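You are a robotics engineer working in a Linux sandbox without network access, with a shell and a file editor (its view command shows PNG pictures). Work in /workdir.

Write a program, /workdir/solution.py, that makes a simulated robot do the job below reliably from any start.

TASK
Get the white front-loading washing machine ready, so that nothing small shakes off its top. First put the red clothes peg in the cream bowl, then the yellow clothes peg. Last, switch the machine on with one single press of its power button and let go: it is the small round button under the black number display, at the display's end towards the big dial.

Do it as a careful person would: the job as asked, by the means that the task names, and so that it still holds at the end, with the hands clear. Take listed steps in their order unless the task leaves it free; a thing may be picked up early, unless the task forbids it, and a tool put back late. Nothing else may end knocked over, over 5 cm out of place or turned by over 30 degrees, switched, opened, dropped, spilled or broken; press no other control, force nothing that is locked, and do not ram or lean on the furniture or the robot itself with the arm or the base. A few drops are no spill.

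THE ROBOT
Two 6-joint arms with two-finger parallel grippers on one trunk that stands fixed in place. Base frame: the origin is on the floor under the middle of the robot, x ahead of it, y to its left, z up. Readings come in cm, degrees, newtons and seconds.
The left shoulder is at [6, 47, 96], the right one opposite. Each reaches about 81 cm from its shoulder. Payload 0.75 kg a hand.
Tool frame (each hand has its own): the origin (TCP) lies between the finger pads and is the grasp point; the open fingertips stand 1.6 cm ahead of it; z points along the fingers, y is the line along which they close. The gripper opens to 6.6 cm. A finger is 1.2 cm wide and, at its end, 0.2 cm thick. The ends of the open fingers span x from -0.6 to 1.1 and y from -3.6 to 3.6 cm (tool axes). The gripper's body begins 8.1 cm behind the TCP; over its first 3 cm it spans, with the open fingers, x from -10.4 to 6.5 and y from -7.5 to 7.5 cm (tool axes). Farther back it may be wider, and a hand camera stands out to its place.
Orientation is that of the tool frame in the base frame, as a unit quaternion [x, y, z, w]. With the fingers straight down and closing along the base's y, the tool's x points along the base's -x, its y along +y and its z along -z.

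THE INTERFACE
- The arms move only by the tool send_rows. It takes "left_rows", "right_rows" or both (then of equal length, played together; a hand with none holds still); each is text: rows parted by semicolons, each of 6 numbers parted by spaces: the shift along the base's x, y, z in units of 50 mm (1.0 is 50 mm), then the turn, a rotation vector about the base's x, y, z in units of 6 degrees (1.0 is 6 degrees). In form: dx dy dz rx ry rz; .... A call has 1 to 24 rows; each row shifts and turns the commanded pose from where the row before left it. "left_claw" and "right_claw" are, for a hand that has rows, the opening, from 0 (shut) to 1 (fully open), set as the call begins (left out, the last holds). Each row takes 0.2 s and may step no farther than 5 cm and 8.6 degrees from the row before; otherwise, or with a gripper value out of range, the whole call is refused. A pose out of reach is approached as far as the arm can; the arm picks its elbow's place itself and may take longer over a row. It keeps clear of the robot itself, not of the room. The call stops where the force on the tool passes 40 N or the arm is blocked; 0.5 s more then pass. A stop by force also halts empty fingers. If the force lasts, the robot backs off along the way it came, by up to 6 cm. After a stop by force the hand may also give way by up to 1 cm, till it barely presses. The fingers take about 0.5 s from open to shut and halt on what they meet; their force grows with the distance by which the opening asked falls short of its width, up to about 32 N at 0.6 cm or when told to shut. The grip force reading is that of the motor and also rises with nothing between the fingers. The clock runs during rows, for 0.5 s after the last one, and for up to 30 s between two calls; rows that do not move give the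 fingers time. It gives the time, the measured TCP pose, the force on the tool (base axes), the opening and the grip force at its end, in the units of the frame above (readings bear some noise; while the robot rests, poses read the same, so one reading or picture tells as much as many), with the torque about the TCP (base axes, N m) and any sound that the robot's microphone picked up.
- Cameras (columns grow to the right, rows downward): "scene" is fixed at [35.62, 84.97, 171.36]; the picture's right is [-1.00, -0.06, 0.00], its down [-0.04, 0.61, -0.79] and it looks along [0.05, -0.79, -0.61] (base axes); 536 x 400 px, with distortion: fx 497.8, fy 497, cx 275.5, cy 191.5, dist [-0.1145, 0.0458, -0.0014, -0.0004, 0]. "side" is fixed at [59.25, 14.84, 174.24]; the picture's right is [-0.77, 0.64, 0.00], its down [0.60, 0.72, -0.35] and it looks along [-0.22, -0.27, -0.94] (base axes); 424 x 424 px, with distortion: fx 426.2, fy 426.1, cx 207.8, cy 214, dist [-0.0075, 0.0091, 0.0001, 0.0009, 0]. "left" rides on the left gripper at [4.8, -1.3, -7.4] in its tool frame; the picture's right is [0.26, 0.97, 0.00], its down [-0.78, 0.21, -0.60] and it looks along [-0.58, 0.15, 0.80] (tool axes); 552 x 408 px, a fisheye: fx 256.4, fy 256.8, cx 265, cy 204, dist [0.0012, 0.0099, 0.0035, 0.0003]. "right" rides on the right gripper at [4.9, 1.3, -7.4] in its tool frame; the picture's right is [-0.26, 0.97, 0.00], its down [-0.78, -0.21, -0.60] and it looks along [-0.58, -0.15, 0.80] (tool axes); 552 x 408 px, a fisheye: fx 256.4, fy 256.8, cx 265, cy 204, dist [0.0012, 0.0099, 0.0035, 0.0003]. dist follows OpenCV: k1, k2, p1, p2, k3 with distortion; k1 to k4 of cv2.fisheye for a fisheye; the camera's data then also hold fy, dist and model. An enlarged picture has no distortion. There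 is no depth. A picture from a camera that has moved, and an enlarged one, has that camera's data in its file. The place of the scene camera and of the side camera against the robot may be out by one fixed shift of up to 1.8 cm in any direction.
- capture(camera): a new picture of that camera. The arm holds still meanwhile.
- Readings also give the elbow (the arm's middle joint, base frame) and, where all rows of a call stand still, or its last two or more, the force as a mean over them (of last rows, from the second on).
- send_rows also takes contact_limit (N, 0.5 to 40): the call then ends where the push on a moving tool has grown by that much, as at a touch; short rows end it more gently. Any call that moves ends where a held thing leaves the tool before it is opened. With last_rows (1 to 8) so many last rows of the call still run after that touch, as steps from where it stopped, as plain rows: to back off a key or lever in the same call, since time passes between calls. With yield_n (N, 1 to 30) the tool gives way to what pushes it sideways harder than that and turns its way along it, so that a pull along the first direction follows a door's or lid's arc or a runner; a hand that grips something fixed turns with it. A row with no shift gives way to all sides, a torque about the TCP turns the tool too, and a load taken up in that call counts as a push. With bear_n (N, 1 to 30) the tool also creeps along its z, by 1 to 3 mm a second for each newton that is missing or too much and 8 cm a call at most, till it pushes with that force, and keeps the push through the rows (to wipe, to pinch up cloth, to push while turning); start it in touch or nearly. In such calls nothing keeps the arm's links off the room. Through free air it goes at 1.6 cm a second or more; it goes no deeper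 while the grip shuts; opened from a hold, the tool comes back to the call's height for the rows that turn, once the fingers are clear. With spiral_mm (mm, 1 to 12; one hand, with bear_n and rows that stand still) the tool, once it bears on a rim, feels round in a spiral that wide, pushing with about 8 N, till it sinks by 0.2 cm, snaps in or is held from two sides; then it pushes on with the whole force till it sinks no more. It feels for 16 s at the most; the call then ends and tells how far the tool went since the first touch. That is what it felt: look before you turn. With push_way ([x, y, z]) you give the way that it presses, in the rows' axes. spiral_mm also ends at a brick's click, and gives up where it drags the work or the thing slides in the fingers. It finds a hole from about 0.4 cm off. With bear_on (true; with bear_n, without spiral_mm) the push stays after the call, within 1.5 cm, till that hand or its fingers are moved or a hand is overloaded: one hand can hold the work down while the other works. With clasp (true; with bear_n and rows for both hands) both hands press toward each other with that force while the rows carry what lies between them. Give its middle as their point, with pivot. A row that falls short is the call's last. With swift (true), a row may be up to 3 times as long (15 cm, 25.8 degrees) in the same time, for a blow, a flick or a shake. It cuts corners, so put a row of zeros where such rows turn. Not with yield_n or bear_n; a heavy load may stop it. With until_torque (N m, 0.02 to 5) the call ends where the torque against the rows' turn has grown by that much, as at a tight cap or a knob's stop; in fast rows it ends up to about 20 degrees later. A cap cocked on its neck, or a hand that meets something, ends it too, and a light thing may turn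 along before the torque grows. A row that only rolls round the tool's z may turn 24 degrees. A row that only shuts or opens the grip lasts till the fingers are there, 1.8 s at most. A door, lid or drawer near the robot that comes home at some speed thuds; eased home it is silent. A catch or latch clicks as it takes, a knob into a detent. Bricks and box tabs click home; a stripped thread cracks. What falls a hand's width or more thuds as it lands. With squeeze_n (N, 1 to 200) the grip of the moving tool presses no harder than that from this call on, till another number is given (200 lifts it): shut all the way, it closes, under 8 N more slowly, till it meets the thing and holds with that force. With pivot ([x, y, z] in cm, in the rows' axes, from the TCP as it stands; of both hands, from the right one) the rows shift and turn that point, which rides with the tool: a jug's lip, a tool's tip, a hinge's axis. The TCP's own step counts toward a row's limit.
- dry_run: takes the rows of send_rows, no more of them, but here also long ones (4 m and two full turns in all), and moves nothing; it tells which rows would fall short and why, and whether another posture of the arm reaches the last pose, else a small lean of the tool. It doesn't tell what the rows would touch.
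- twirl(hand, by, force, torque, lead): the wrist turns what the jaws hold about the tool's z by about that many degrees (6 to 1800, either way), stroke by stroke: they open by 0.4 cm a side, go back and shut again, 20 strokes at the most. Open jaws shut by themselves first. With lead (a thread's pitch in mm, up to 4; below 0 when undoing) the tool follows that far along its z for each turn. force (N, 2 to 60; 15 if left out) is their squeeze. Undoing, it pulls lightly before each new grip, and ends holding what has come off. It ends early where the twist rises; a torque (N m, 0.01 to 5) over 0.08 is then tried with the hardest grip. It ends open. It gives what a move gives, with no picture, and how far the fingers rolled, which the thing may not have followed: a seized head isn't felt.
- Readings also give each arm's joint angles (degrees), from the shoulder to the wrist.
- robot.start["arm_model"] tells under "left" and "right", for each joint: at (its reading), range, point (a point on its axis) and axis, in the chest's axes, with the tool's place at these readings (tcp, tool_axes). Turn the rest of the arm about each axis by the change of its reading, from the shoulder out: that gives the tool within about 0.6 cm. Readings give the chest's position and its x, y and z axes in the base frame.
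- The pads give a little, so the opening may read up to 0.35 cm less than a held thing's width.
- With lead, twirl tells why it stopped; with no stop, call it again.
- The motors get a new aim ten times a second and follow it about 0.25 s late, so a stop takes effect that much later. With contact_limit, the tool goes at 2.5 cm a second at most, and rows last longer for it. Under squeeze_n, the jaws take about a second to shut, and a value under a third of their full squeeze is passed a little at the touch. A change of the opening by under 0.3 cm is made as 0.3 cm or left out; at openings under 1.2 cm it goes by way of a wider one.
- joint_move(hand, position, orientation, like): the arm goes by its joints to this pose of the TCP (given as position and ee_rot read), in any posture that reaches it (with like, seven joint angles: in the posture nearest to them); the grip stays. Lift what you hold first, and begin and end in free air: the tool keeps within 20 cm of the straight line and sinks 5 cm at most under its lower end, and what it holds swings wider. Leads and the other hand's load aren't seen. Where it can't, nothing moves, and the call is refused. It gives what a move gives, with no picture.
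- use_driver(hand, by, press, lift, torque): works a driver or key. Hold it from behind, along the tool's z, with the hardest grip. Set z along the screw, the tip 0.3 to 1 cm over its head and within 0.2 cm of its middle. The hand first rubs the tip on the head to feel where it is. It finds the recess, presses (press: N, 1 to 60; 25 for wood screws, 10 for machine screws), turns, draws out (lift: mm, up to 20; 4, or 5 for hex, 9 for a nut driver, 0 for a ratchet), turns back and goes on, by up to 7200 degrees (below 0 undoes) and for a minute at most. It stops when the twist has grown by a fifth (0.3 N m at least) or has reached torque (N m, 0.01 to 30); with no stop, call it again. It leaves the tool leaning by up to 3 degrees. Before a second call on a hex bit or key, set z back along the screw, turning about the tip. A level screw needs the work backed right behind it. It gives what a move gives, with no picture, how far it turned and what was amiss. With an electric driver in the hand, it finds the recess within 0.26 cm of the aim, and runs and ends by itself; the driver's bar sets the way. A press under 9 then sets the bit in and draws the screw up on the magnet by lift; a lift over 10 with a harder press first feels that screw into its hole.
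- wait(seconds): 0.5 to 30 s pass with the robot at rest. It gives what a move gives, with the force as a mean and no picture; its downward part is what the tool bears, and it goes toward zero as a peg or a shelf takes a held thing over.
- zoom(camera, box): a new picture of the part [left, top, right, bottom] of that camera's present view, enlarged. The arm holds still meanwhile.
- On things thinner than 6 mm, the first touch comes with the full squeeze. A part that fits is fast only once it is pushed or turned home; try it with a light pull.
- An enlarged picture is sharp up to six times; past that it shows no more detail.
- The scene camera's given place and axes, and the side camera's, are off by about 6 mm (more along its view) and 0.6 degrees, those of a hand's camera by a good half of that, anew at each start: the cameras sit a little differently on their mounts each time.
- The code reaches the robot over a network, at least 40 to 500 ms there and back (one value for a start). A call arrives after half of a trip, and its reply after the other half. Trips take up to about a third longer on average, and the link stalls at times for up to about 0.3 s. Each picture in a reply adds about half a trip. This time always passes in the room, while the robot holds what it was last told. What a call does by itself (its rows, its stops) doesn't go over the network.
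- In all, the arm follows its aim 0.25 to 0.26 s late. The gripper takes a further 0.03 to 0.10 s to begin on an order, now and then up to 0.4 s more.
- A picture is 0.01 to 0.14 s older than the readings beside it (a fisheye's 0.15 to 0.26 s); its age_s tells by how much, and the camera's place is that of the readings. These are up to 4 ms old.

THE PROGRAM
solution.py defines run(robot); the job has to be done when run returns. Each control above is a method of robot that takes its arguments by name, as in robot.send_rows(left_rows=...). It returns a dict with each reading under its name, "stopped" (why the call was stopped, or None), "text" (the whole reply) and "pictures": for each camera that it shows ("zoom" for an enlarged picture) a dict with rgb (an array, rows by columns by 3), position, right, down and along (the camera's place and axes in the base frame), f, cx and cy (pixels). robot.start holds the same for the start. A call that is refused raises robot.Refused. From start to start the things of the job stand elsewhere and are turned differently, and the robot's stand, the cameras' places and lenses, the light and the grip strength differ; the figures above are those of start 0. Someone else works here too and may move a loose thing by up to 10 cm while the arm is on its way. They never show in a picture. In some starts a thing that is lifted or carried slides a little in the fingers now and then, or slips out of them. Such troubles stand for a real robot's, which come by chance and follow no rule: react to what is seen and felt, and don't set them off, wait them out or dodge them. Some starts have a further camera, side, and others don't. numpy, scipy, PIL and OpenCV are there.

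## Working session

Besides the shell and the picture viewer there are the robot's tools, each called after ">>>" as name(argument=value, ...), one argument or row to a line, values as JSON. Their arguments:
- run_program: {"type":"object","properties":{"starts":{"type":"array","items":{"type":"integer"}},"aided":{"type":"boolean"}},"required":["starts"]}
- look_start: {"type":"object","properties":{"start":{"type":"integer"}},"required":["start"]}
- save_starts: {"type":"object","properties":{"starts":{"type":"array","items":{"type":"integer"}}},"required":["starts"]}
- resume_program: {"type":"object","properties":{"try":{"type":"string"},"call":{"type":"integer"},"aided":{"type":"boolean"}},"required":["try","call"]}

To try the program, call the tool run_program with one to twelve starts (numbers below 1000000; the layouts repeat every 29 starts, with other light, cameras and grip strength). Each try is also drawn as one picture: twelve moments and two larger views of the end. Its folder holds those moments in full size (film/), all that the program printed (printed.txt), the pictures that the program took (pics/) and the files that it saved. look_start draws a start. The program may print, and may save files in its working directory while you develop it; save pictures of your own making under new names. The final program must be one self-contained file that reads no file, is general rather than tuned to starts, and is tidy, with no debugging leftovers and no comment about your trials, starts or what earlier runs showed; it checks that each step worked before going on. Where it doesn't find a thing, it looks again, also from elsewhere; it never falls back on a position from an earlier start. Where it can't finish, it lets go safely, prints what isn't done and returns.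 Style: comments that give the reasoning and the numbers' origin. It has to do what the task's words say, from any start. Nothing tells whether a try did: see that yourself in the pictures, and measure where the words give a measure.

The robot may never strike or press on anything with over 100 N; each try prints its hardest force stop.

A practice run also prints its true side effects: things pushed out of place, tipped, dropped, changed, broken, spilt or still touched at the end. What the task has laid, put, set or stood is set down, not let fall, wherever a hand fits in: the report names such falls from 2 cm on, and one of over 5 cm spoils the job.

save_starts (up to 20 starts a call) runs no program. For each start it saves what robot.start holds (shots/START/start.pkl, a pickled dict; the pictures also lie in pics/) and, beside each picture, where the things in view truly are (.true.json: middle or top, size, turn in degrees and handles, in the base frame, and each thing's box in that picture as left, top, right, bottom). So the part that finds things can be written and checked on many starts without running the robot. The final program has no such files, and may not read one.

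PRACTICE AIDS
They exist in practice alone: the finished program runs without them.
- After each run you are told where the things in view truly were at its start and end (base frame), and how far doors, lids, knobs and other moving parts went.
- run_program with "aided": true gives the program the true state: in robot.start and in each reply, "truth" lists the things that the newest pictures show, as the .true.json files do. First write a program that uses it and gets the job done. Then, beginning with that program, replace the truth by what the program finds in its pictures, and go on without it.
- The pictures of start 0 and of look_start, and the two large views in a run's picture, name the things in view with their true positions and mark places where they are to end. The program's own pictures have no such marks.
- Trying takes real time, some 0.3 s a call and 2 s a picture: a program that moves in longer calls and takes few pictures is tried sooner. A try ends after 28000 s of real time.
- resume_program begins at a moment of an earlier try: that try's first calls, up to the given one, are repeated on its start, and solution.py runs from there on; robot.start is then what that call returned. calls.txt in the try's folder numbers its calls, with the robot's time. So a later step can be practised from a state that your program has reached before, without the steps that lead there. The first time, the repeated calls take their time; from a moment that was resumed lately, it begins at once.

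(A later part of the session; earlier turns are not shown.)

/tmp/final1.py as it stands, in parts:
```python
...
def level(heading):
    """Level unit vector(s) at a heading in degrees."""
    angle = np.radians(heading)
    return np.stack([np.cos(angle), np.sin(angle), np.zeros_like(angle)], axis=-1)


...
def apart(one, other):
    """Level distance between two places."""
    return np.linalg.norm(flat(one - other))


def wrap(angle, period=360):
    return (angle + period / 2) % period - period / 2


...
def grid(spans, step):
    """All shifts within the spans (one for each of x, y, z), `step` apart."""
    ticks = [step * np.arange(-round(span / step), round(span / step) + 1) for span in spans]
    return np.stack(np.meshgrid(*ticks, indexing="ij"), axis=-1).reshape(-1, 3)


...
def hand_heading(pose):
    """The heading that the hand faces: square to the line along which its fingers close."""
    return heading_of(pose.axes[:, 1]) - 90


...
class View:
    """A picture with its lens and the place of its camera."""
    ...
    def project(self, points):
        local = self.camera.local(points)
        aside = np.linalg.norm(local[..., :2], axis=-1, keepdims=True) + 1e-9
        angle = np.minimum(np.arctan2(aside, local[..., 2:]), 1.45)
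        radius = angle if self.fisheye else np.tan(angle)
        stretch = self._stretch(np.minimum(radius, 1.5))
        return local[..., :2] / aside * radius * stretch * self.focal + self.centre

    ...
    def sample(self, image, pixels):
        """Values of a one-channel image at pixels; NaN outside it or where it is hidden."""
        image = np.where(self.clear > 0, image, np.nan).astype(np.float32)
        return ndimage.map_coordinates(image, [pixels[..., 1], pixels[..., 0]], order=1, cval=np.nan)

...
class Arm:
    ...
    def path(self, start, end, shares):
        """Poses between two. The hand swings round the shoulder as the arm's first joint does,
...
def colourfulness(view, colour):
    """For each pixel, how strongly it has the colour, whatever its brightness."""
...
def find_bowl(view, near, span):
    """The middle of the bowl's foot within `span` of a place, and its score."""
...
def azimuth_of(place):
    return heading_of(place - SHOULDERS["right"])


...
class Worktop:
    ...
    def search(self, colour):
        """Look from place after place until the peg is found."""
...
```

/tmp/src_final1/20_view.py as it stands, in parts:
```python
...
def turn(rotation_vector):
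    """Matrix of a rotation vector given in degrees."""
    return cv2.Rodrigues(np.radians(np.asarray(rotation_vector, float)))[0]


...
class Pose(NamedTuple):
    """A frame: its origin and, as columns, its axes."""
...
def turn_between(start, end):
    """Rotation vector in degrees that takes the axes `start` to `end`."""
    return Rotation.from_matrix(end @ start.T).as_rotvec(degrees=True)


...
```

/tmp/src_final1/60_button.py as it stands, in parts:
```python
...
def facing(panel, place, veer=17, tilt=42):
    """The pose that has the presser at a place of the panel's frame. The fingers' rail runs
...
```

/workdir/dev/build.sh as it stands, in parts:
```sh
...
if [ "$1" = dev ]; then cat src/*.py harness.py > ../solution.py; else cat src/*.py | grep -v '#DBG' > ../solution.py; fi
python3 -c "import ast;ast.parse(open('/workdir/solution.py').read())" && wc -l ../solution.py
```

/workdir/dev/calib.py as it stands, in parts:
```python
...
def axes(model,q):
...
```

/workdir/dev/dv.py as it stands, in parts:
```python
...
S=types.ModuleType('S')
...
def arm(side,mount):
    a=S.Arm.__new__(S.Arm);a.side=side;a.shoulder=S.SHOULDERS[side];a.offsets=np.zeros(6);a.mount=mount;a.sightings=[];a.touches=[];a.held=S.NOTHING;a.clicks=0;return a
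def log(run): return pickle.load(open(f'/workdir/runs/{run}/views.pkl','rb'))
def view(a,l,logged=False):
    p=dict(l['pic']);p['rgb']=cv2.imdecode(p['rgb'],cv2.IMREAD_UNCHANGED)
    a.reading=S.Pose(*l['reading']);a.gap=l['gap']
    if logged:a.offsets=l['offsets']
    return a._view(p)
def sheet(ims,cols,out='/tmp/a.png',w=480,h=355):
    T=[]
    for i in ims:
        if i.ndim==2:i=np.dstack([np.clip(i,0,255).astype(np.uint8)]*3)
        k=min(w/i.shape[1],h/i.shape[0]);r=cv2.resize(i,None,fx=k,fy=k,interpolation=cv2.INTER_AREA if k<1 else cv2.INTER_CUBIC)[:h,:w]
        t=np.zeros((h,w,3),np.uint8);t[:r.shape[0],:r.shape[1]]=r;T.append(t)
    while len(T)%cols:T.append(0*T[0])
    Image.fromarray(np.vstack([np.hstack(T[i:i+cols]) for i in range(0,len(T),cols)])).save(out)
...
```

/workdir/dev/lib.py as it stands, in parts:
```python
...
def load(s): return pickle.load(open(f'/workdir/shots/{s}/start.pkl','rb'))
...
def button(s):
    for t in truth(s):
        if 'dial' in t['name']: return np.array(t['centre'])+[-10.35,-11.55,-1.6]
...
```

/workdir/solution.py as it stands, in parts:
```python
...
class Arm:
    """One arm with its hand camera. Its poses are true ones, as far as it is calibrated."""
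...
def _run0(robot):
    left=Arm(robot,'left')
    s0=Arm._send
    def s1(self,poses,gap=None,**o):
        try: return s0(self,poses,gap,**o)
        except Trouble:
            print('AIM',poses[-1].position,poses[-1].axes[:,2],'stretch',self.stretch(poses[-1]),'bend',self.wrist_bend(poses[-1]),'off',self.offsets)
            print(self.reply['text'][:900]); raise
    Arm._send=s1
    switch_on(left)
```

View /tmp/a.png

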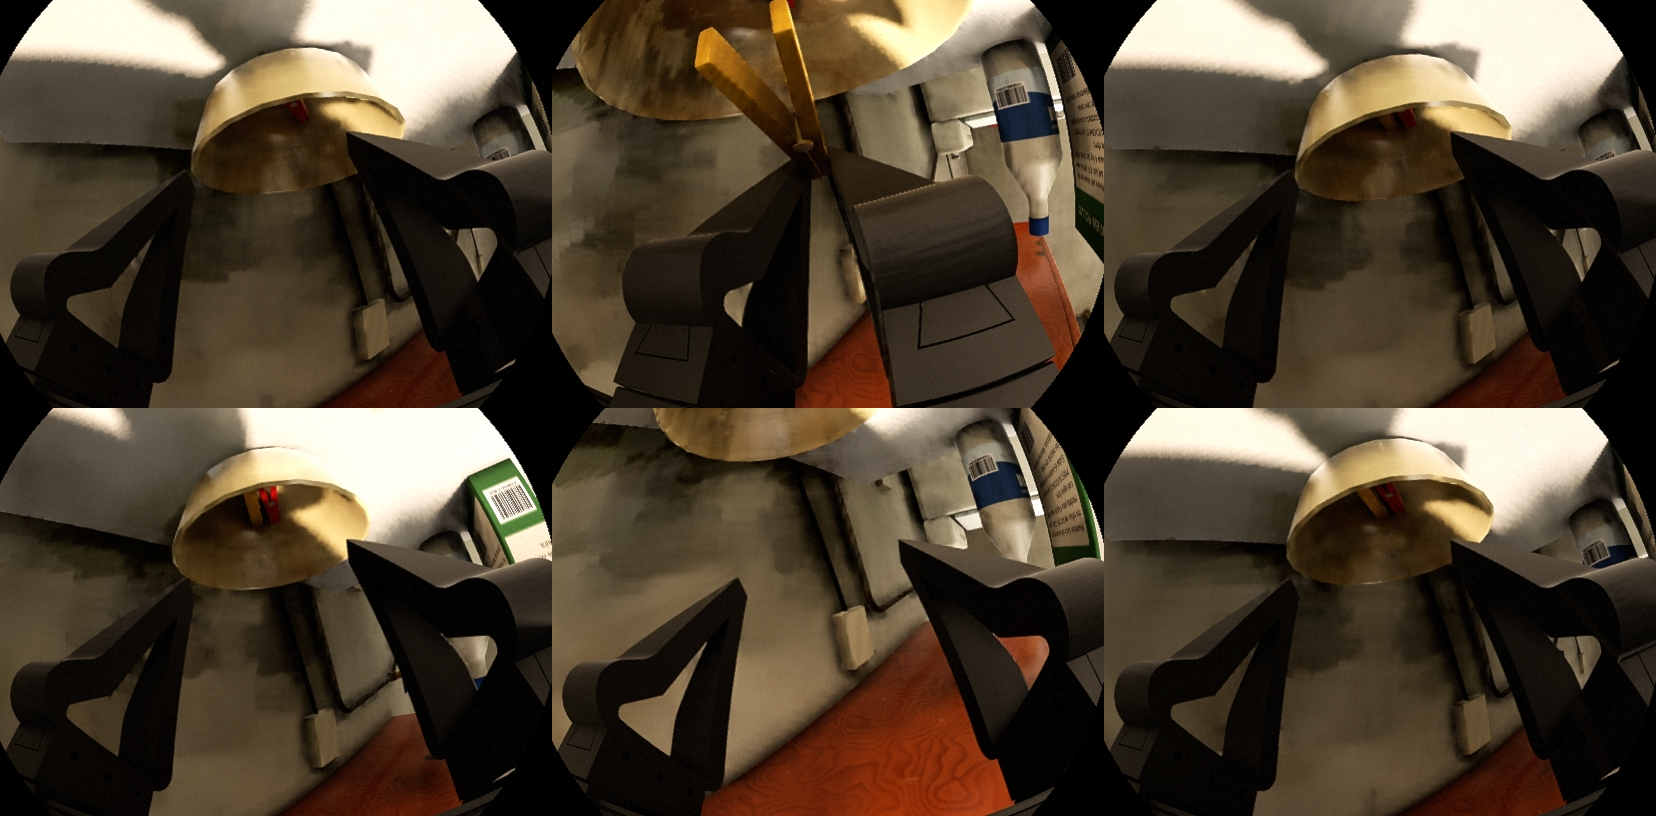

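```bash
cd /workdir; cat dev/dv.py; python3 - <<'E'
s=open('/workdir/solution.py').read()
s=s.replace("    left=Arm(robot,'left')\n    s0","    robot.start['pictures'].update(robot.capture(camera='left')['pictures'])\n    left=Arm(robot,'left')\n    s0")
open('/workdir/solution.py','w').write(s)
E
cat runs/035_start117/pics/156_right.json | head -c 700
```

```text
"""offline access to the program's parts and to logged views"""
import glob,pickle,numpy as np,cv2,types
from PIL import Image
S=types.ModuleType('S')
import sys; sys.modules['S']=S
exec(''.join(open(f).read() for f in sorted(glob.glob('/workdir/dev/src/*.py'))),S.__dict__)
np.set_printoptions(precision=2,suppress=True,linewidth=200)
def arm(side,mount):
    a=S.Arm.__new__(S.Arm);a.side=side;a.shoulder=S.SHOULDERS[side];a.offsets=np.zeros(6);a.mount=mount;a.sightings=[];a.touches=[];a.held=S.NOTHING;a.clicks=0;return a
def log(run): return pickle.load(open(f'/workdir/runs/{run}/views.pkl','rb'))
def view(a,l,logged=False):
    p=dict(l['pic']);p['rgb']=cv2.imdecode(p['rgb'],cv2.IMREAD_UNCHANGED)
    a.reading=S.Pose(*l['reading']);a.gap=l['gap']
    if logged:a.offsets=l['offsets']
    return a._view(p)
def sheet(ims,cols,out='/tmp/a.png',w=480,h=355):
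    T=[]
    for i in ims:
        if i.ndim==2:i=np.dstack([np.clip(i,0,255).astype(np.uint8)]*3)
        k=min(w/i.shape[1],h/i.shape[0]);r=cv2.resize(i,None,fx=k,fy=k,interpolation=cv2.INTER_AREA if k<1 else cv2.INTER_CUBIC)[:h,:w]
        t=np.zeros((h,w,3),np.uint8);t[:r.shape[0],:r.shape[1]]=r;T.append(t)
    while len(T)%cols:T.append(0*T[0])
    Image.fromarray(np.vstack([np.hstack(T[i:i+cols]) for i in range(0,len(T),cols)])).save(out)
def dots(im,px,col=(255,0,255),r=1):
    for q in np.reshape(px,(-1,2)):
        if np.all(np.abs(q)<5000):cv2.circle(im,tuple(np.round(q).astype(int).tolist()),r,col,-1)
def find(L,word):
    for l in L[::-1]:
        for t in l['truth'] or []:
            if word in t['name']:return t
{"position": [62.9, -32.12, 100.3], "right": [-0.0199, 0.979, 0.2028], "down": [0.2609, -0.1906, 0.9463], "along": [0.9652, 0.0717, -0.2516], "f": 256.4, "cx": 265.0, "cy": 204.0, "fy": 256.8, "dist": [0.0012, 0.0099, 0.0035, 0.0003], "model": "fisheye", "age_s": 0.193}
```

>>> resume_program(
  try="035_start120",
  call=79,
)

```text
start 120: the program ran to its end; ended at 192 s after 31 calls; force stops 0; side effects: none; picture: runs/037_start120/film.png
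truly, at the start (base frame, cm): clothes peg middle [50.8, -22.6, 85.5], turned 38.0 degrees; crumb bowl middle [62.9, -10.5, 88.2], turned 139.0 degrees; clothes peg middle [56.0, -2.5, 85.5], turned 50.0 degrees; washing machine power button middle [35.6, -4.5, 76.0], slid to -0.0 (shut 0.0, open 0.2); clothes peg jaw middle [50.5, -21.9, 85.5], turned to -0.0 degrees (shut 0.0, open 14.0); washing machine start button middle [28.2, -11.9, 76.0], slid to -0.0 (shut 0.0, open 0.2); right laundry drawer middle [47.3, -43.1, 129.6], slid to 0.0 (shut 0.0, open 21.8); washing machine program dial middle [46.0, 7.0, 77.6], turned to 0.0 degrees (shut 0.0, open 315.0); clothes peg jaw middle [55.5, -1.9, 85.5], turned to -0.0 degrees (shut 0.0, open 14.0); washing powder box middle [68.9, 12.4, 97.5], turned -135.0 degrees
truly, at the end (base frame, cm): clothes peg middle [58.8, -13.2, 85.6], turned 47.0 degrees; crumb bowl middle [58.1, -12.4, 88.2], turned 140.0 degrees; clothes peg middle [58.0, -12.4, 85.9], turned 40.0 degrees; washing machine power button middle [35.6, -4.5, 76.0], slid to -0.0 (shut 0.0, open 0.2); clothes peg jaw middle [58.9, -13.0, 86.4], turned to -0.0 degrees (shut 0.0, open 14.0); clothes peg jaw middle [57.6, -11.6, 85.9], turned to -0.0 degrees (shut 0.0, open 14.0); washing machine start button middle [28.2, -11.9, 76.0], slid to -0.0 (shut 0.0, open 0.2); washing machine program dial middle [46.0, 7.0, 77.6], turned to 0.0 degrees (shut 0.0, open 315.0); right laundry drawer middle [47.3, -43.1, 129.6], slid to 0.0 (shut 0.0, open 21.8); washing powder box middle [68.9, 12.4, 97.5], turned -135.0 degrees
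truly, parts that move: washing machine power button slides from 0 (shut) to 2 (open) mm: -0 at the start, -0 to 1.1 on the way, -0 at the end; clothes peg jaw turns from 0 (shut) to 14 (open) degrees: -0 at the start, -0 to -0 on the way, -0 at the end; washing machine start button slides from 0 (shut) to 2 (open) mm: -0 at the start, -0 to -0 on the way, -0 at the end; right laundry drawer slides from 0 (shut) to 218 (open) mm: 0 at the start, 0 to 0 on the way, 0 at the end; washing machine program dial turns from 0 (shut) to 315 (open) degrees: 0 at the start, 0 to 0 on the way, 0 at the end; clothes peg jaw turns from 0 (shut) to 14 (open) degrees: -0 at the start, -0 to -0 on the way, -0 at the end; clothes peg jaw turns from 0 (shut) to 14 (open) degrees: -0 at the start, -0 to -0 on the way, -0 at the end; clothes peg jaw turns from 0 (shut) to 14 (open) degrees: -0 at the start, -0 to -0 on the way, -0 at the end
  CALL 26 None click
   pressed 1 0.14 [-0.57 -0.18 -0.33]
lit 0.42
calls 31 views 8
```

```bash
cd /workdir; cat > solution.py <<'E'
def run(robot):
    print(robot.start['text'][:2500])
E
ls runs/035_start120/pics | tail -12; python3 - <<'E'
from PIL import Image
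ims=[Image.open(f'/workdir/runs/035_start120/pics/{n:03d}_left.png') for n in (0,81,83,85,87)]
W,H=ims[0].size
m=Image.new('RGB',(3*W,2*H))
for i,im in enumerate(ims): m.paste(im,((i%3)*W,(i//3)*H))
m.resize((W*2,H*4//3)).save('/tmp/a.png')
E
```

```text
089_right.json
089_right.png
098_right.json
098_right.png
102_left.json
102_left.png
104_left.json
104_left.png
106_left.json
106_left.png
109_left.json
109_left.pngTraceback (most recent call last):
  File "<stdin>", line 2, in <module>
    fp = builtins.open(filename, "rb")
FileNotFoundError: [Errno 2] No such file or directory: '/workdir/runs/035_start120/pics/081_left.png'
```

>>> resume_program(
  try="035_start120",
  call=88,
)

```text
start 120: the program ran to its end; ended at 154 s after 0 calls; force stops 0; side effects: none; picture: runs/038_start120/film.png
truly, at the start (base frame, cm): clothes peg middle [50.8, -22.6, 85.5], turned 38.0 degrees; crumb bowl middle [62.9, -10.5, 88.2], turned 139.0 degrees; clothes peg middle [56.0, -2.5, 85.5], turned 50.0 degrees; washing machine power button middle [35.6, -4.5, 76.0], slid to -0.0 (shut 0.0, open 0.2); clothes peg jaw middle [50.5, -21.9, 85.5], turned to -0.0 degrees (shut 0.0, open 14.0); washing machine start button middle [28.2, -11.9, 76.0], slid to -0.0 (shut 0.0, open 0.2); right laundry drawer middle [47.3, -43.1, 129.6], slid to 0.0 (shut 0.0, open 21.8); washing machine program dial middle [46.0, 7.0, 77.6], turned to 0.0 degrees (shut 0.0, open 315.0); clothes peg jaw middle [55.5, -1.9, 85.5], turned to -0.0 degrees (shut 0.0, open 14.0); washing powder box middle [68.9, 12.4, 97.5], turned -135.0 degrees
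truly, at the end (base frame, cm): clothes peg middle [58.8, -13.2, 85.6], turned 47.0 degrees; crumb bowl middle [58.1, -12.4, 88.2], turned 140.0 degrees; clothes peg middle [58.0, -12.4, 85.9], turned 40.0 degrees; washing machine power button middle [35.6, -4.5, 76.0], slid to -0.0 (shut 0.0, open 0.2); washing machine start button middle [28.2, -11.9, 76.0], slid to -0.0 (shut 0.0, open 0.2); washing machine program dial middle [46.0, 7.0, 77.6], turned to 0.0 degrees (shut 0.0, open 315.0); clothes peg jaw middle [57.6, -11.6, 85.9], turned to -0.0 degrees (shut 0.0, open 14.0); clothes peg jaw middle [58.9, -13.0, 86.4], turned to -0.0 degrees (shut 0.0, open 14.0); right laundry drawer middle [47.3, -43.1, 129.6], slid to 0.0 (shut 0.0, open 21.8); washing machine soap drawer middle [65.2, 13.3, 77.0], slid to 0.0 (shut 0.0, open 20.0); washing machine door middle [46.1, 6.0, 44.2], turned to 0.0 degrees (shut 0.0, open 130.0); washing powder box middle [68.9, 12.4, 97.5], turned -135.0 degrees
truly, parts that move: washing machine power button slides from 0 (shut) to 2 (open) mm: -0 at the start, -0 to -0 on the way, -0 at the end; clothes peg jaw turns from 0 (shut) to 14 (open) degrees: -0 at the start, -0 to -0 on the way, -0 at the end; washing machine start button slides from 0 (shut) to 2 (open) mm: -0 at the start, -0 to -0 on the way, -0 at the end; right laundry drawer slides from 0 (shut) to 218 (open) mm: 0 at the start, 0 to 0 on the way, 0 at the end; washing machine program dial turns from 0 (shut) to 315 (open) degrees: 0 at the start, 0 to 0 on the way, 0 at the end; clothes peg jaw turns from 0 (shut) to 14 (open) degrees: -0 at the start, -0 to -0 on the way, -0 at the end; clothes peg jaw turns from 0 (shut) to 14 (open) degrees: -0 at the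 start, -0 to -0 on the way, -0 at the end; clothes peg jaw turns from 0 (shut) to 14 (open) degrees: -0 at the start, -0 to -0 on the way, -0 at the end
time: 153.3
left_position: [29.09, -2.24, 79.38]
left_ee_rot: [0.437, 0.823, -0.041, 0.36]
left_force: [0.3, -5.3, 4.3]
left_torque: [0.17, -0.11, 0.21]
left_finger_gap: 6.6
left_gripper_force: 0.1
left_joint angles: [73.9, 37.5, 0.0, 99.9, -74.7, 26.4, 82.7]
left_elbow: [12.39, 24.9, 116.2]
left hand out of reach, approached as far as the arm can: row 12 (row 12: the arm would meet the robot's body; short by 0.8 cm and 0.0 degrees)
right_position: [38.15, -32.15, 96.4]
right_ee_rot: [-0.237, 0.916, 0.068, 0.318]
right_force: [6.1, 3.5, -3.1]
right_torque: [0.02, -0.12, 0.01]
right_finger_gap: 6.56
right_gripper_force: 0.0
right_joint angles: [23.8, -17.3, 0.0, 135.7, 4.4, 23.8, -8.8]
right_elbow: [3.01, -48.3, 126.4]
left joints allow a turn about the tool's z of: [0.0, -90.0]
chest position: [0.0, -0.01, 95.99]
chest axes: [[1.0, 0.0, 0.0], [0.0, 1.0, 0.0], [0.0, 0.0, 1.0]]
```

View /tmp/a.png

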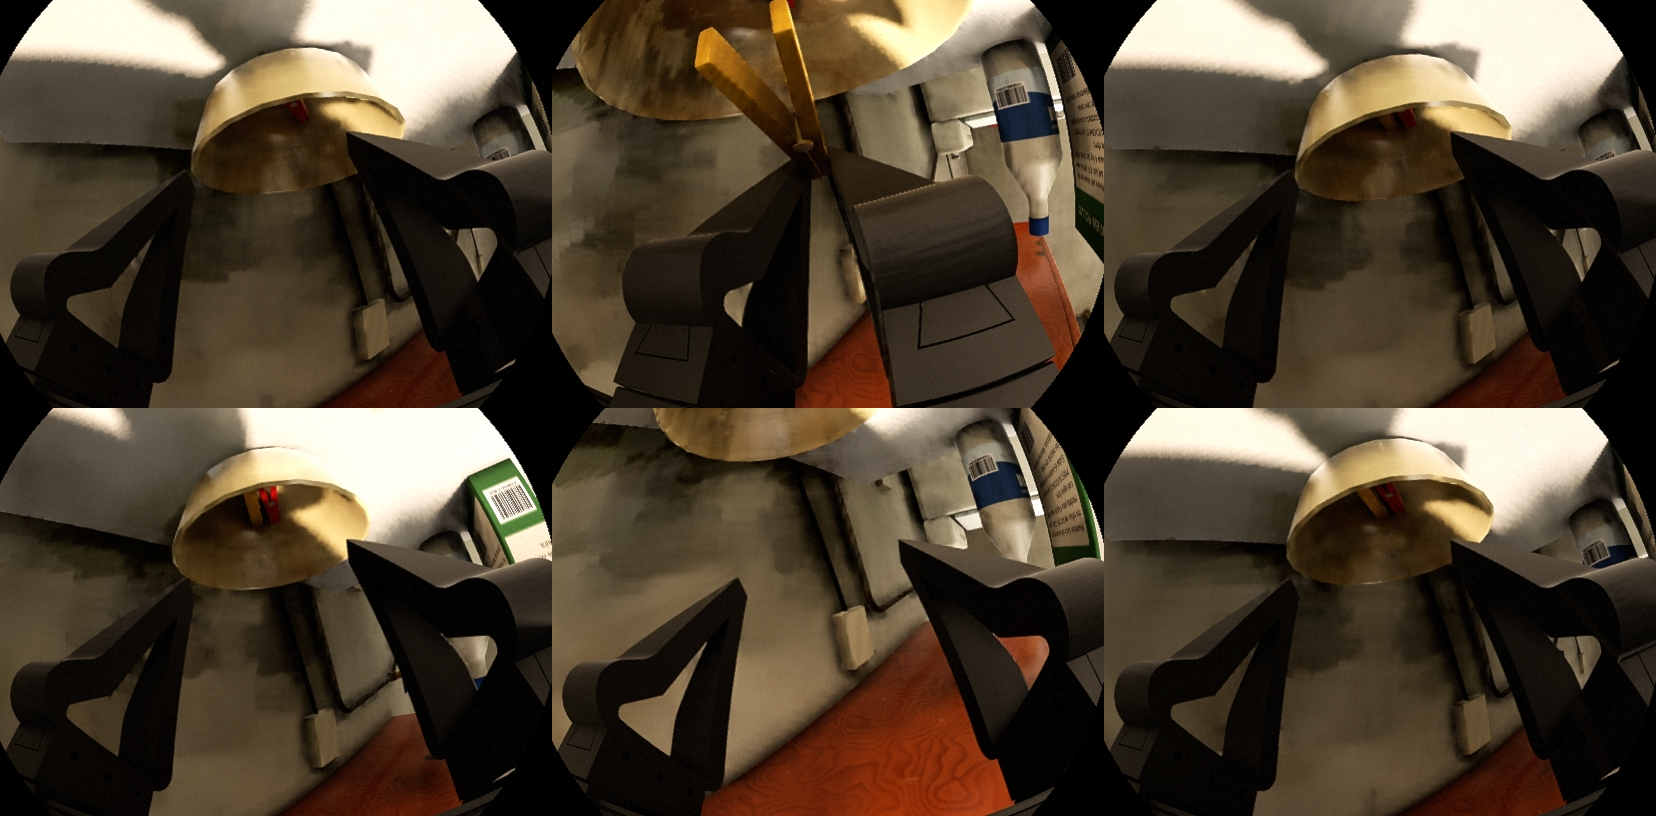

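```bash
cd /workdir; cat dev/layouts.py | head -30; python3 - <<'E'
import glob,json,collections
c=collections.defaultdict(list)
for d in sorted(glob.glob('/workdir/shots/*')):
    for f in glob.glob(d+'/pics/*.true.json')+glob.glob(d+'/*.true.json'):
        j=json.load(open(f))
        j=j if isinstance(j,list) else j.get('things',j)
        for t in j:
            if isinstance(t,dict) and 'power' in t.get('name',''):
                c[tuple(round(x,1) for x in t['middle'])].append(int(d.split('/')[-1]))
for k,v in c.items(): print(k,sorted(set(x%29 for x in v)))
E
```

```text
from dv import *
import lib
from calib import truepegs
def layout(s):
    T=lib.truth(s)+lib.truth(s+29) if s<11 else lib.truth(s)
    T=list({(t['name'],tuple(t['centre'])):t for t in T}.values())
    B=np.array([t for t in T if 'bowl' in t['name']][0]['centre'])*[1,1,0]+[0,0,85]
    box=[t for t in T if 'powder' in t['name']]
    return B,truepegs(T),box[0] if box else None,lib.button(s)
if __name__=='__main__':
  for s in range(29):
    B,P,box,bt=layout(s);sh=S.SHOULDERS['right']
    pol=lambda p:'R%.0f az%.0f'%(np.linalg.norm((p-sh)[:2]),S.azimuth_of(p))
    print(s,'bowl',pol(B),'|',*[pol(p)+' rel%.0f'%S.wrap(S.heading_of(d)-S.azimuth_of(p)) for p,d in P],'| box',box and (pol(np.array(box['centre'])),box['size'],box['yaw'],((np.array(box['centre'])-bt)@np.c_[lib.U,lib.V]).round(1)))Traceback (most recent call last):
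  File "<stdin>", line 9, in <module>
KeyError: 'middle'
```

```bash
cd /workdir/dev; python3 - <<'E'
import lib,collections
c=collections.defaultdict(list)
for s in range(29):
    try: c[tuple(round(float(x),1) for x in lib.button(s))].append(s)
    except Exception as e: print(s,e)
for k,v in c.items(): print(k,v)
E
cat src/10_head.py src/20_view.py > /tmp/base.py; sed -n '/^PRESSER/,/^def sight_panel/p' src/60_button.py | head -n -1 >> /tmp/base.py
cat /tmp/base.py > ../solution.py; cat >> ../solution.py <<'E'

def run(robot):
    import re
    st=robot.start
    now=Pose(np.array(st['left_position']),Rotation.from_quat(st['left_ee_rot']).as_matrix())
    panel=Pose(np.array([35.6,-4.5,76.0]),turn([0,0,-45]))
    def row(a,b): return ' '.join('%.4f'%v for v in np.r_[(b.position-a.position)/5,turn_between(a.axes,b.axes)/6])
    for veer,tilt in product((17,5,-7,-20),(34,42,50,58)):
        ps=[facing(panel,(0,0,10),veer,tilt)]+[facing(panel,(-d,0,-0.2),veer,tilt) for d in np.arange(0,16,0.75)]
        rows=';'.join(row(a,b) for a,b in zip([now]+ps,ps))
        t=robot.dry_run(left_rows=rows)['text']
        m=re.search(r'row (\d+): ([^;)]*)',t)
        print(veer,tilt,(m and (-(int(m[1])-2)*0.75,m[2])) or t[:200])
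    print(t[:600])
E
```

```text
14 'NoneType' object is not iterable
18 'NoneType' object is not iterable
(42.8, -4.6, 76.0) [0, 1, 5, 19, 24]
(39.1, -1.0, 76.0) [2, 3, 6, 7, 10, 11, 12, 13, 15, 16, 17, 20, 21, 22, 23, 26, 28]
(35.6, -4.6, 76.0) [4]
(39.1, -8.1, 76.0) [8, 9, 27]
(42.8, 2.5, 76.0) [25]
```

>>> resume_program(
  try="035_start120",
  call=87,
)

```text
start 120: the program ran to its end; ended at 156 s after 16 calls; force stops 0; side effects: none; picture: runs/039_start120/film.png
truly, at the start (base frame, cm): clothes peg middle [50.8, -22.6, 85.5], turned 38.0 degrees; crumb bowl middle [62.9, -10.5, 88.2], turned 139.0 degrees; clothes peg middle [56.0, -2.5, 85.5], turned 50.0 degrees; washing machine power button middle [35.6, -4.5, 76.0], slid to -0.0 (shut 0.0, open 0.2); clothes peg jaw middle [50.5, -21.9, 85.5], turned to -0.0 degrees (shut 0.0, open 14.0); washing machine start button middle [28.2, -11.9, 76.0], slid to -0.0 (shut 0.0, open 0.2); right laundry drawer middle [47.3, -43.1, 129.6], slid to 0.0 (shut 0.0, open 21.8); washing machine program dial middle [46.0, 7.0, 77.6], turned to 0.0 degrees (shut 0.0, open 315.0); clothes peg jaw middle [55.5, -1.9, 85.5], turned to -0.0 degrees (shut 0.0, open 14.0); washing powder box middle [68.9, 12.4, 97.5], turned -135.0 degrees
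truly, at the end (base frame, cm): clothes peg middle [58.8, -13.2, 85.6], turned 47.0 degrees; crumb bowl middle [58.1, -12.4, 88.2], turned 140.0 degrees; clothes peg middle [58.0, -12.4, 85.9], turned 40.0 degrees; washing machine power button middle [35.6, -4.5, 76.0], slid to -0.0 (shut 0.0, open 0.2); washing machine start button middle [28.2, -11.9, 76.0], slid to -0.0 (shut 0.0, open 0.2); washing machine program dial middle [46.0, 7.0, 77.6], turned to 0.0 degrees (shut 0.0, open 315.0); clothes peg jaw middle [57.6, -11.6, 85.9], turned to -0.0 degrees (shut 0.0, open 14.0); clothes peg jaw middle [58.9, -13.0, 86.4], turned to -0.0 degrees (shut 0.0, open 14.0); right laundry drawer middle [47.3, -43.1, 129.6], slid to 0.0 (shut 0.0, open 21.8); washing machine soap drawer middle [65.2, 13.3, 77.0], slid to 0.0 (shut 0.0, open 20.0); washing powder box middle [68.9, 12.4, 97.5], turned -135.0 degrees
truly, parts that move: washing machine power button slides from 0 (shut) to 2 (open) mm: -0 at the start, -0 to -0 on the way, -0 at the end; clothes peg jaw turns from 0 (shut) to 14 (open) degrees: -0 at the start, -0 to -0 on the way, -0 at the end; washing machine start button slides from 0 (shut) to 2 (open) mm: -0 at the start, -0 to -0 on the way, -0 at the end; right laundry drawer slides from 0 (shut) to 218 (open) mm: 0 at the start, 0 to 0 on the way, 0 at the end; washing machine program dial turns from 0 (shut) to 315 (open) degrees: 0 at the start, 0 to 0 on the way, 0 at the end; clothes peg jaw turns from 0 (shut) to 14 (open) degrees: -0 at the start, -0 to -0 on the way, -0 at the end; clothes peg jaw turns from 0 (shut) to 14 (open) degrees: -0 at the start, -0 to -0 on the way, -0 at the end; clothes peg jaw turns from 0 (shut) to 14 (open) degrees: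 -0 at the start, -0 to -0 on the way, -0 at the end
17 34 (-9.75, "the arm would meet the robot's body")
17 42 (-8.25, "the arm would meet the robot's body")
17 50 (-6.75, "the arm would meet the robot's body")
17 58 (-3.75, "the arm would meet the robot's body")
5 34 (-11.25, "the arm would meet the robot's body")
5 42 (-9.0, "the arm would meet the robot's body")
5 50 (-8.25, "the arm would meet the robot's body")
5 58 (-5.25, "the arm would meet the robot's body")
-7 34 (-12.75, "the arm would meet the robot's body")
-7 42 (-11.25, "the arm would meet the robot's body")
-7 50 (-9.75, "the arm would meet the robot's body")
-7 58 (0.0, 'joint 6 at its end (1 is at the shoulder')
-20 34 (-10.5, "the arm can't take that pose from this posture")
-20 42 (-13.5, "the arm would meet the robot's body")
-20 50 (0.75, "the arm can't take that pose from this posture")
-20 58 (0.75, "the arm can't take that pose from this posture")
left hand would fall short: row 1, 2, 3, 4, 5, 6, 7, 8, 9, 10, 11, 12, 13, 14, 15, 16, 17, 18, 19, 20, 21, 22, 23 (row 1: the arm can't take that pose from this posture; short by 2.1 cm and 15.0 degrees; no clear posture reaches the last pose from here; it does with the tool turned by [-2.0, 16.0, -25.0] degrees about the base axes)
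```

```bash
cd /workdir/dev; grep -h -i "thud" ../runs/*/printed.txt | cut -c1-100 | sed 's/CALL [0-9]*//' | sort | uniq -c | head; cat > inb0.py <<'E'
"""collect looks into the bowl, labelled by whether the yellow peg is in it"""
from dv import *
import os,json
out=[]
for d in sorted(glob.glob('/workdir/runs/0[123]*')):
    run=os.path.basename(d)
    if int(run[:3])<18 or not os.path.exists(d+'/views.pkl') or not os.path.exists(d+'/moves.pkl'): continue
    ok='Both pegs are in' in open(d+'/printed.txt').read()
    if not ok: continue
    M=pickle.load(open(d+'/moves.pkl','rb'))
    rel=[m['n'] for m in M if abs(m['k'].get('right_claw',9)-2.2/6.6)<1e-3]
    if not rel: continue
    for l in log(run):
        if l['side']!='right' or l['pic'].get('model')!='fisheye' or l['gap']<6: continue
        a=arm('right',l['mount']);v=view(a,l,True);p=a.pose
        if abs(np.degrees(np.arccos(-p.axes[2,2]))-42)>7 or abs(S.wrap(S.hand_heading(p)-S.azimuth_of(p.position)))>35 or not 94<p.position[2]<103: continue
        b,sc=S.find_bowl(v,p.position+9*S.level(S.hand_heading(p)),7)
        if sc>0.45 and S.apart(b,v.camera.position)<25:
            out.append(dict(run=run,n=l['n'],view=v,bowl=b,label=l['n']>rel[-1],first=l['n']<rel[0]))
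# the tries of the final build have pictures only
for n,label in ((111,0),(119,0),(154,1),(156,1),(162,1),(164,1)):
    f=f'/workdir/runs/035_start117/pics/{n:03d}_right'
    p=json.load(open(f+'.json'));p['rgb']=np.array(Image.open(f+'.png').convert('RGB'));v=S.View(p)
    b,sc=S.find_bowl(v,np.array([79.6,-29.3,85]),7);print(n,b,sc)
    out.append(dict(run='035_start117',n=n,view=v,bowl=b,label=bool(label),first=False))
for o in out:
    v=o.pop('view');o['v']={k:(tuple(x) if k=='camera' else x) for k,x in v.__dict__.items() if k in('rgb','camera','focal','centre','fisheye','dist','clear')}
pickle.dump(out,open('/tmp/inb.pkl','wb'));print(len(out),sum(o['label'] for o in out))
E
time python3 inb0.py
```

```text
      4    None thud
      1    stopped in row 11 (right hand): the held thing left the tool; the comm thud
111 [ 80.5  -29.25  85.  ] 0.37039465
119 [ 79.7  -29.15  85.  ] 0.624376
154 [ 79.6  -29.15  85.  ] 0.63806075
156 [ 79.85 -29.3   85.  ] 0.65325457
162 [ 79.7  -29.15  85.  ] 0.6784745
164 [ 79.85 -29.3   85.  ] 0.62098014
226 64
real	0m27.427s
user	0m23.703s
sys	0m3.020s
```

```bash
cd /workdir/dev; cat > inb1.py <<'E'
from dv import *
from scipy import ndimage
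D=pickle.load(open('/tmp/inb.pkl','rb'))
for o in D:
    v=S.View.__new__(S.View);v.__dict__.update(o['v']);v.camera=S.Pose(*v.camera);o['view']=v
def old(v,b,colour='yellow'):
    floor=S.grid([5,5,0],0.2);floor=floor[np.linalg.norm(floor,axis=1)<5]+1.2*S.UP
    s=v.sample(S.colourfulness(v,colour),v.project(b+floor));s=s[np.isfinite(s)]
    return 0.04*np.sum(s>max(np.median(s)+0.14,0.3))
def rect(v,b,img):
    g=S.grid([6,6,0],0.1)+1.2*S.UP
    return np.nan_to_num(v.sample(img,v.project(b+g))).reshape(121,121)
if __name__=='__main__':
    for o in D:o['a']=old(o['view'],o['bowl'])
    P=sorted([o for o in D if o['label']],key=lambda o:o['a']);N=sorted([o for o in D if not o['label']],key=lambda o:-o['a'])
    print([round(float(o['a']),1) for o in P]);print([round(float(o['a']),1) for o in N[:12]])
    ims=[]
    for o in P[:8]+N[:4]+[o for o in N if o['run']=='035_start117']:
        v=o['view'];print(o['run'],o['n'],o['label'])
        ims.append(np.dstack([rect(v,o['bowl'],v.rgb[...,k]) for k in range(3)]).astype(np.uint8))
        ims.append(rect(v,o['bowl'],S.colourfulness(v,'yellow'))*450)
    sheet(ims,8,w=180,h=180)
E
python3 inb1.py
```

```text
[0.0, 0.0, 0.0, 0.0, 0.3, 0.3, 1.1, 1.2, 2.8, 3.4, 4.6, 4.8, 5.1, 5.2, 5.4, 5.5, 5.5, 5.7, 5.7, 5.8, 5.8, 5.9, 6.0, 6.2, 6.2, 6.3, 6.3, 6.3, 6.4, 6.6, 6.8, 6.8, 6.8, 6.8, 6.8, 6.9, 7.0, 7.0, 7.0, 7.0, 7.1, 7.1, 7.2, 7.3, 7.3, 7.3, 7.4, 7.6, 7.7, 7.7, 7.7, 8.1, 8.1, 8.2, 8.2, 8.3, 8.6, 8.6, 8.7, 9.1, 9.2, 9.4, 10.0, 10.4]
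[1.6, 1.2, 0.4, 0.0, 0.0, 0.0, 0.0, 0.0, 0.0, 0.0, 0.0, 0.0]
027_start15 133 True
027_start7 87 True
035_start117 154 True
035_start117 164 True
035_start117 156 True
035_start117 162 True
029_start15 204 True
029_start3 176 True
021_start25 54 False
021_start25 22 False
026_start19 19 False
020_start1 23 False
035_start117 111 False
035_start117 119 False
```

View /tmp/a.png

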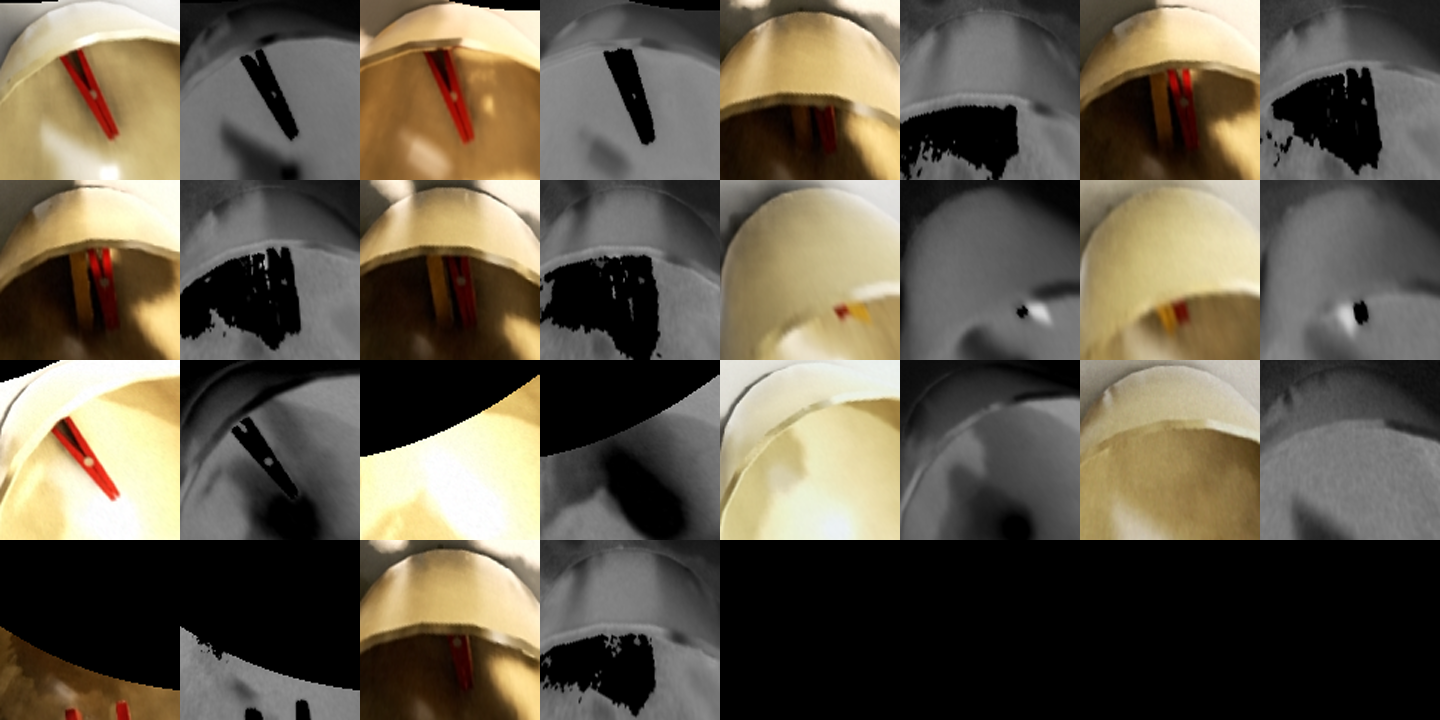

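```bash
cd /workdir/dev; cat > inb2.py <<'E'
from inb1 import *
D=[o for o in D if (o['run'],o['n']) not in (('027_start15',133),('027_start7',87))]
def strength(v,gate):
    r,g,b=np.moveaxis(cv2.GaussianBlur(v.rgb.astype(np.float32),(0,0),0.6),2,0)
    return (np.minimum(r,g)-b)*(g>gate*r)*(r>0.9*g)/(np.maximum(np.maximum(r,g),b)+35)
floor=S.grid([5,5,0],0.2);floor=floor[np.linalg.norm(floor,axis=1)<5]+1.2*S.UP
v=[o for o in D if o['run']=='035_start117' and o['n']==162][0]
R=np.dstack([rect(v['view'],v['bowl'],v['view'].rgb[...,k]) for k in range(3)]);print(R[70,35:90:3].round().T);print(rect(v['view'],v['bowl'],strength(v['view'],0.4))[70,35:90:3])
for gate in (0.45,0.4):
  SS=[(o,o['view'].sample(strength(o['view'],gate),o['view'].project(o['bowl']+floor))) for o in D]
  for pct,add,low in ((50,.14,.3),(50,.1,.33),(65,.08,.33),(75,.06,.33),(75,.06,.35),(75,.08,.33)):
    P=[];N=[]
    for o,s in SS:
        s=s[np.isfinite(s)];a=round(float(0.04*np.sum(s>max(np.percentile(s,pct)+add,low))),1)
        (P if o['label'] else N).append(a)
    print(gate,pct,add,low,sorted(P)[:10],sorted(N)[::-1][:6])
E
python3 inb2.py
```

```text
[[16. 15. 13. 10. 39. 78. 74. 71. 24. 19. 53. 51. 52. 54. 40. 42. 53. 61. 67.]
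 [ 6.  5.  5.  4. 18. 42. 39. 39. 11.  1. 10. 21.  5.  9. 22. 26. 36. 42. 47.]
 [ 1.  1.  2.  0.  2.  5.  1.  7.  3.  0.  4. 11.  2.  3.  5.  8. 13. 18. 21.]]
[0.   0.   0.02 0.02 0.17 0.33 0.34 0.3  0.15 0.   0.   0.05 0.   0.   0.22 0.24 0.26 0.26 0.26]
0.45 50 0.14 0.3 [0.0, 0.0, 0.0, 0.2, 1.1, 1.2, 2.8, 3.4, 4.6, 4.8] [1.6, 1.2, 0.4, 0.0, 0.0, 0.0]
0.45 50 0.1 0.33 [0.0, 0.5, 1.3, 1.4, 1.4, 1.6, 3.0, 3.8, 5.4, 5.8] [0.4, 0.2, 0.0, 0.0, 0.0, 0.0]
0.45 65 0.08 0.33 [0.0, 0.2, 0.8, 1.0, 1.3, 1.8, 3.0, 3.8, 5.4, 5.9] [0.3, 0.2, 0.2, 0.0, 0.0, 0.0]
0.45 75 0.06 0.33 [0.0, 0.5, 1.2, 1.3, 1.4, 1.9, 3.0, 3.8, 5.4, 6.1] [0.5, 0.2, 0.2, 0.0, 0.0, 0.0]
0.45 75 0.06 0.35 [0.0, 0.0, 0.0, 0.5, 1.1, 1.6, 2.8, 3.6, 4.8, 5.6] [0.2, 0.2, 0.0, 0.0, 0.0, 0.0]
0.45 75 0.08 0.33 [0.0, 0.0, 0.2, 0.4, 1.3, 1.6, 3.0, 3.7, 5.2, 5.6] [0.2, 0.2, 0.0, 0.0, 0.0, 0.0]
0.4 50 0.14 0.3 [0.0, 0.0, 0.0, 0.2, 1.1, 1.2, 2.8, 3.4, 4.6, 4.9] [1.6, 1.2, 0.4, 0.0, 0.0, 0.0]
0.4 50 0.1 0.33 [0.0, 0.5, 1.3, 1.4, 1.4, 1.6, 3.0, 3.8, 5.4, 5.9] [0.4, 0.2, 0.0, 0.0, 0.0, 0.0]
0.4 65 0.08 0.33 [0.0, 0.2, 0.8, 1.0, 1.3, 1.8, 3.0, 3.8, 5.4, 5.9] [0.3, 0.2, 0.2, 0.0, 0.0, 0.0]
0.4 75 0.06 0.33 [0.0, 0.5, 1.2, 1.3, 1.4, 1.9, 3.0, 3.8, 5.4, 6.1] [0.5, 0.2, 0.2, 0.0, 0.0, 0.0]
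0.4 75 0.06 0.35 [0.0, 0.0, 0.0, 0.5, 1.1, 1.6, 2.8, 3.6, 4.9, 5.6] [0.2, 0.2, 0.0, 0.0, 0.0, 0.0]
0.4 75 0.08 0.33 [0.0, 0.0, 0.2, 0.4, 1.3, 1.6, 3.0, 3.7, 5.3, 5.6] [0.2, 0.2, 0.0, 0.0, 0.0, 0.0]
```

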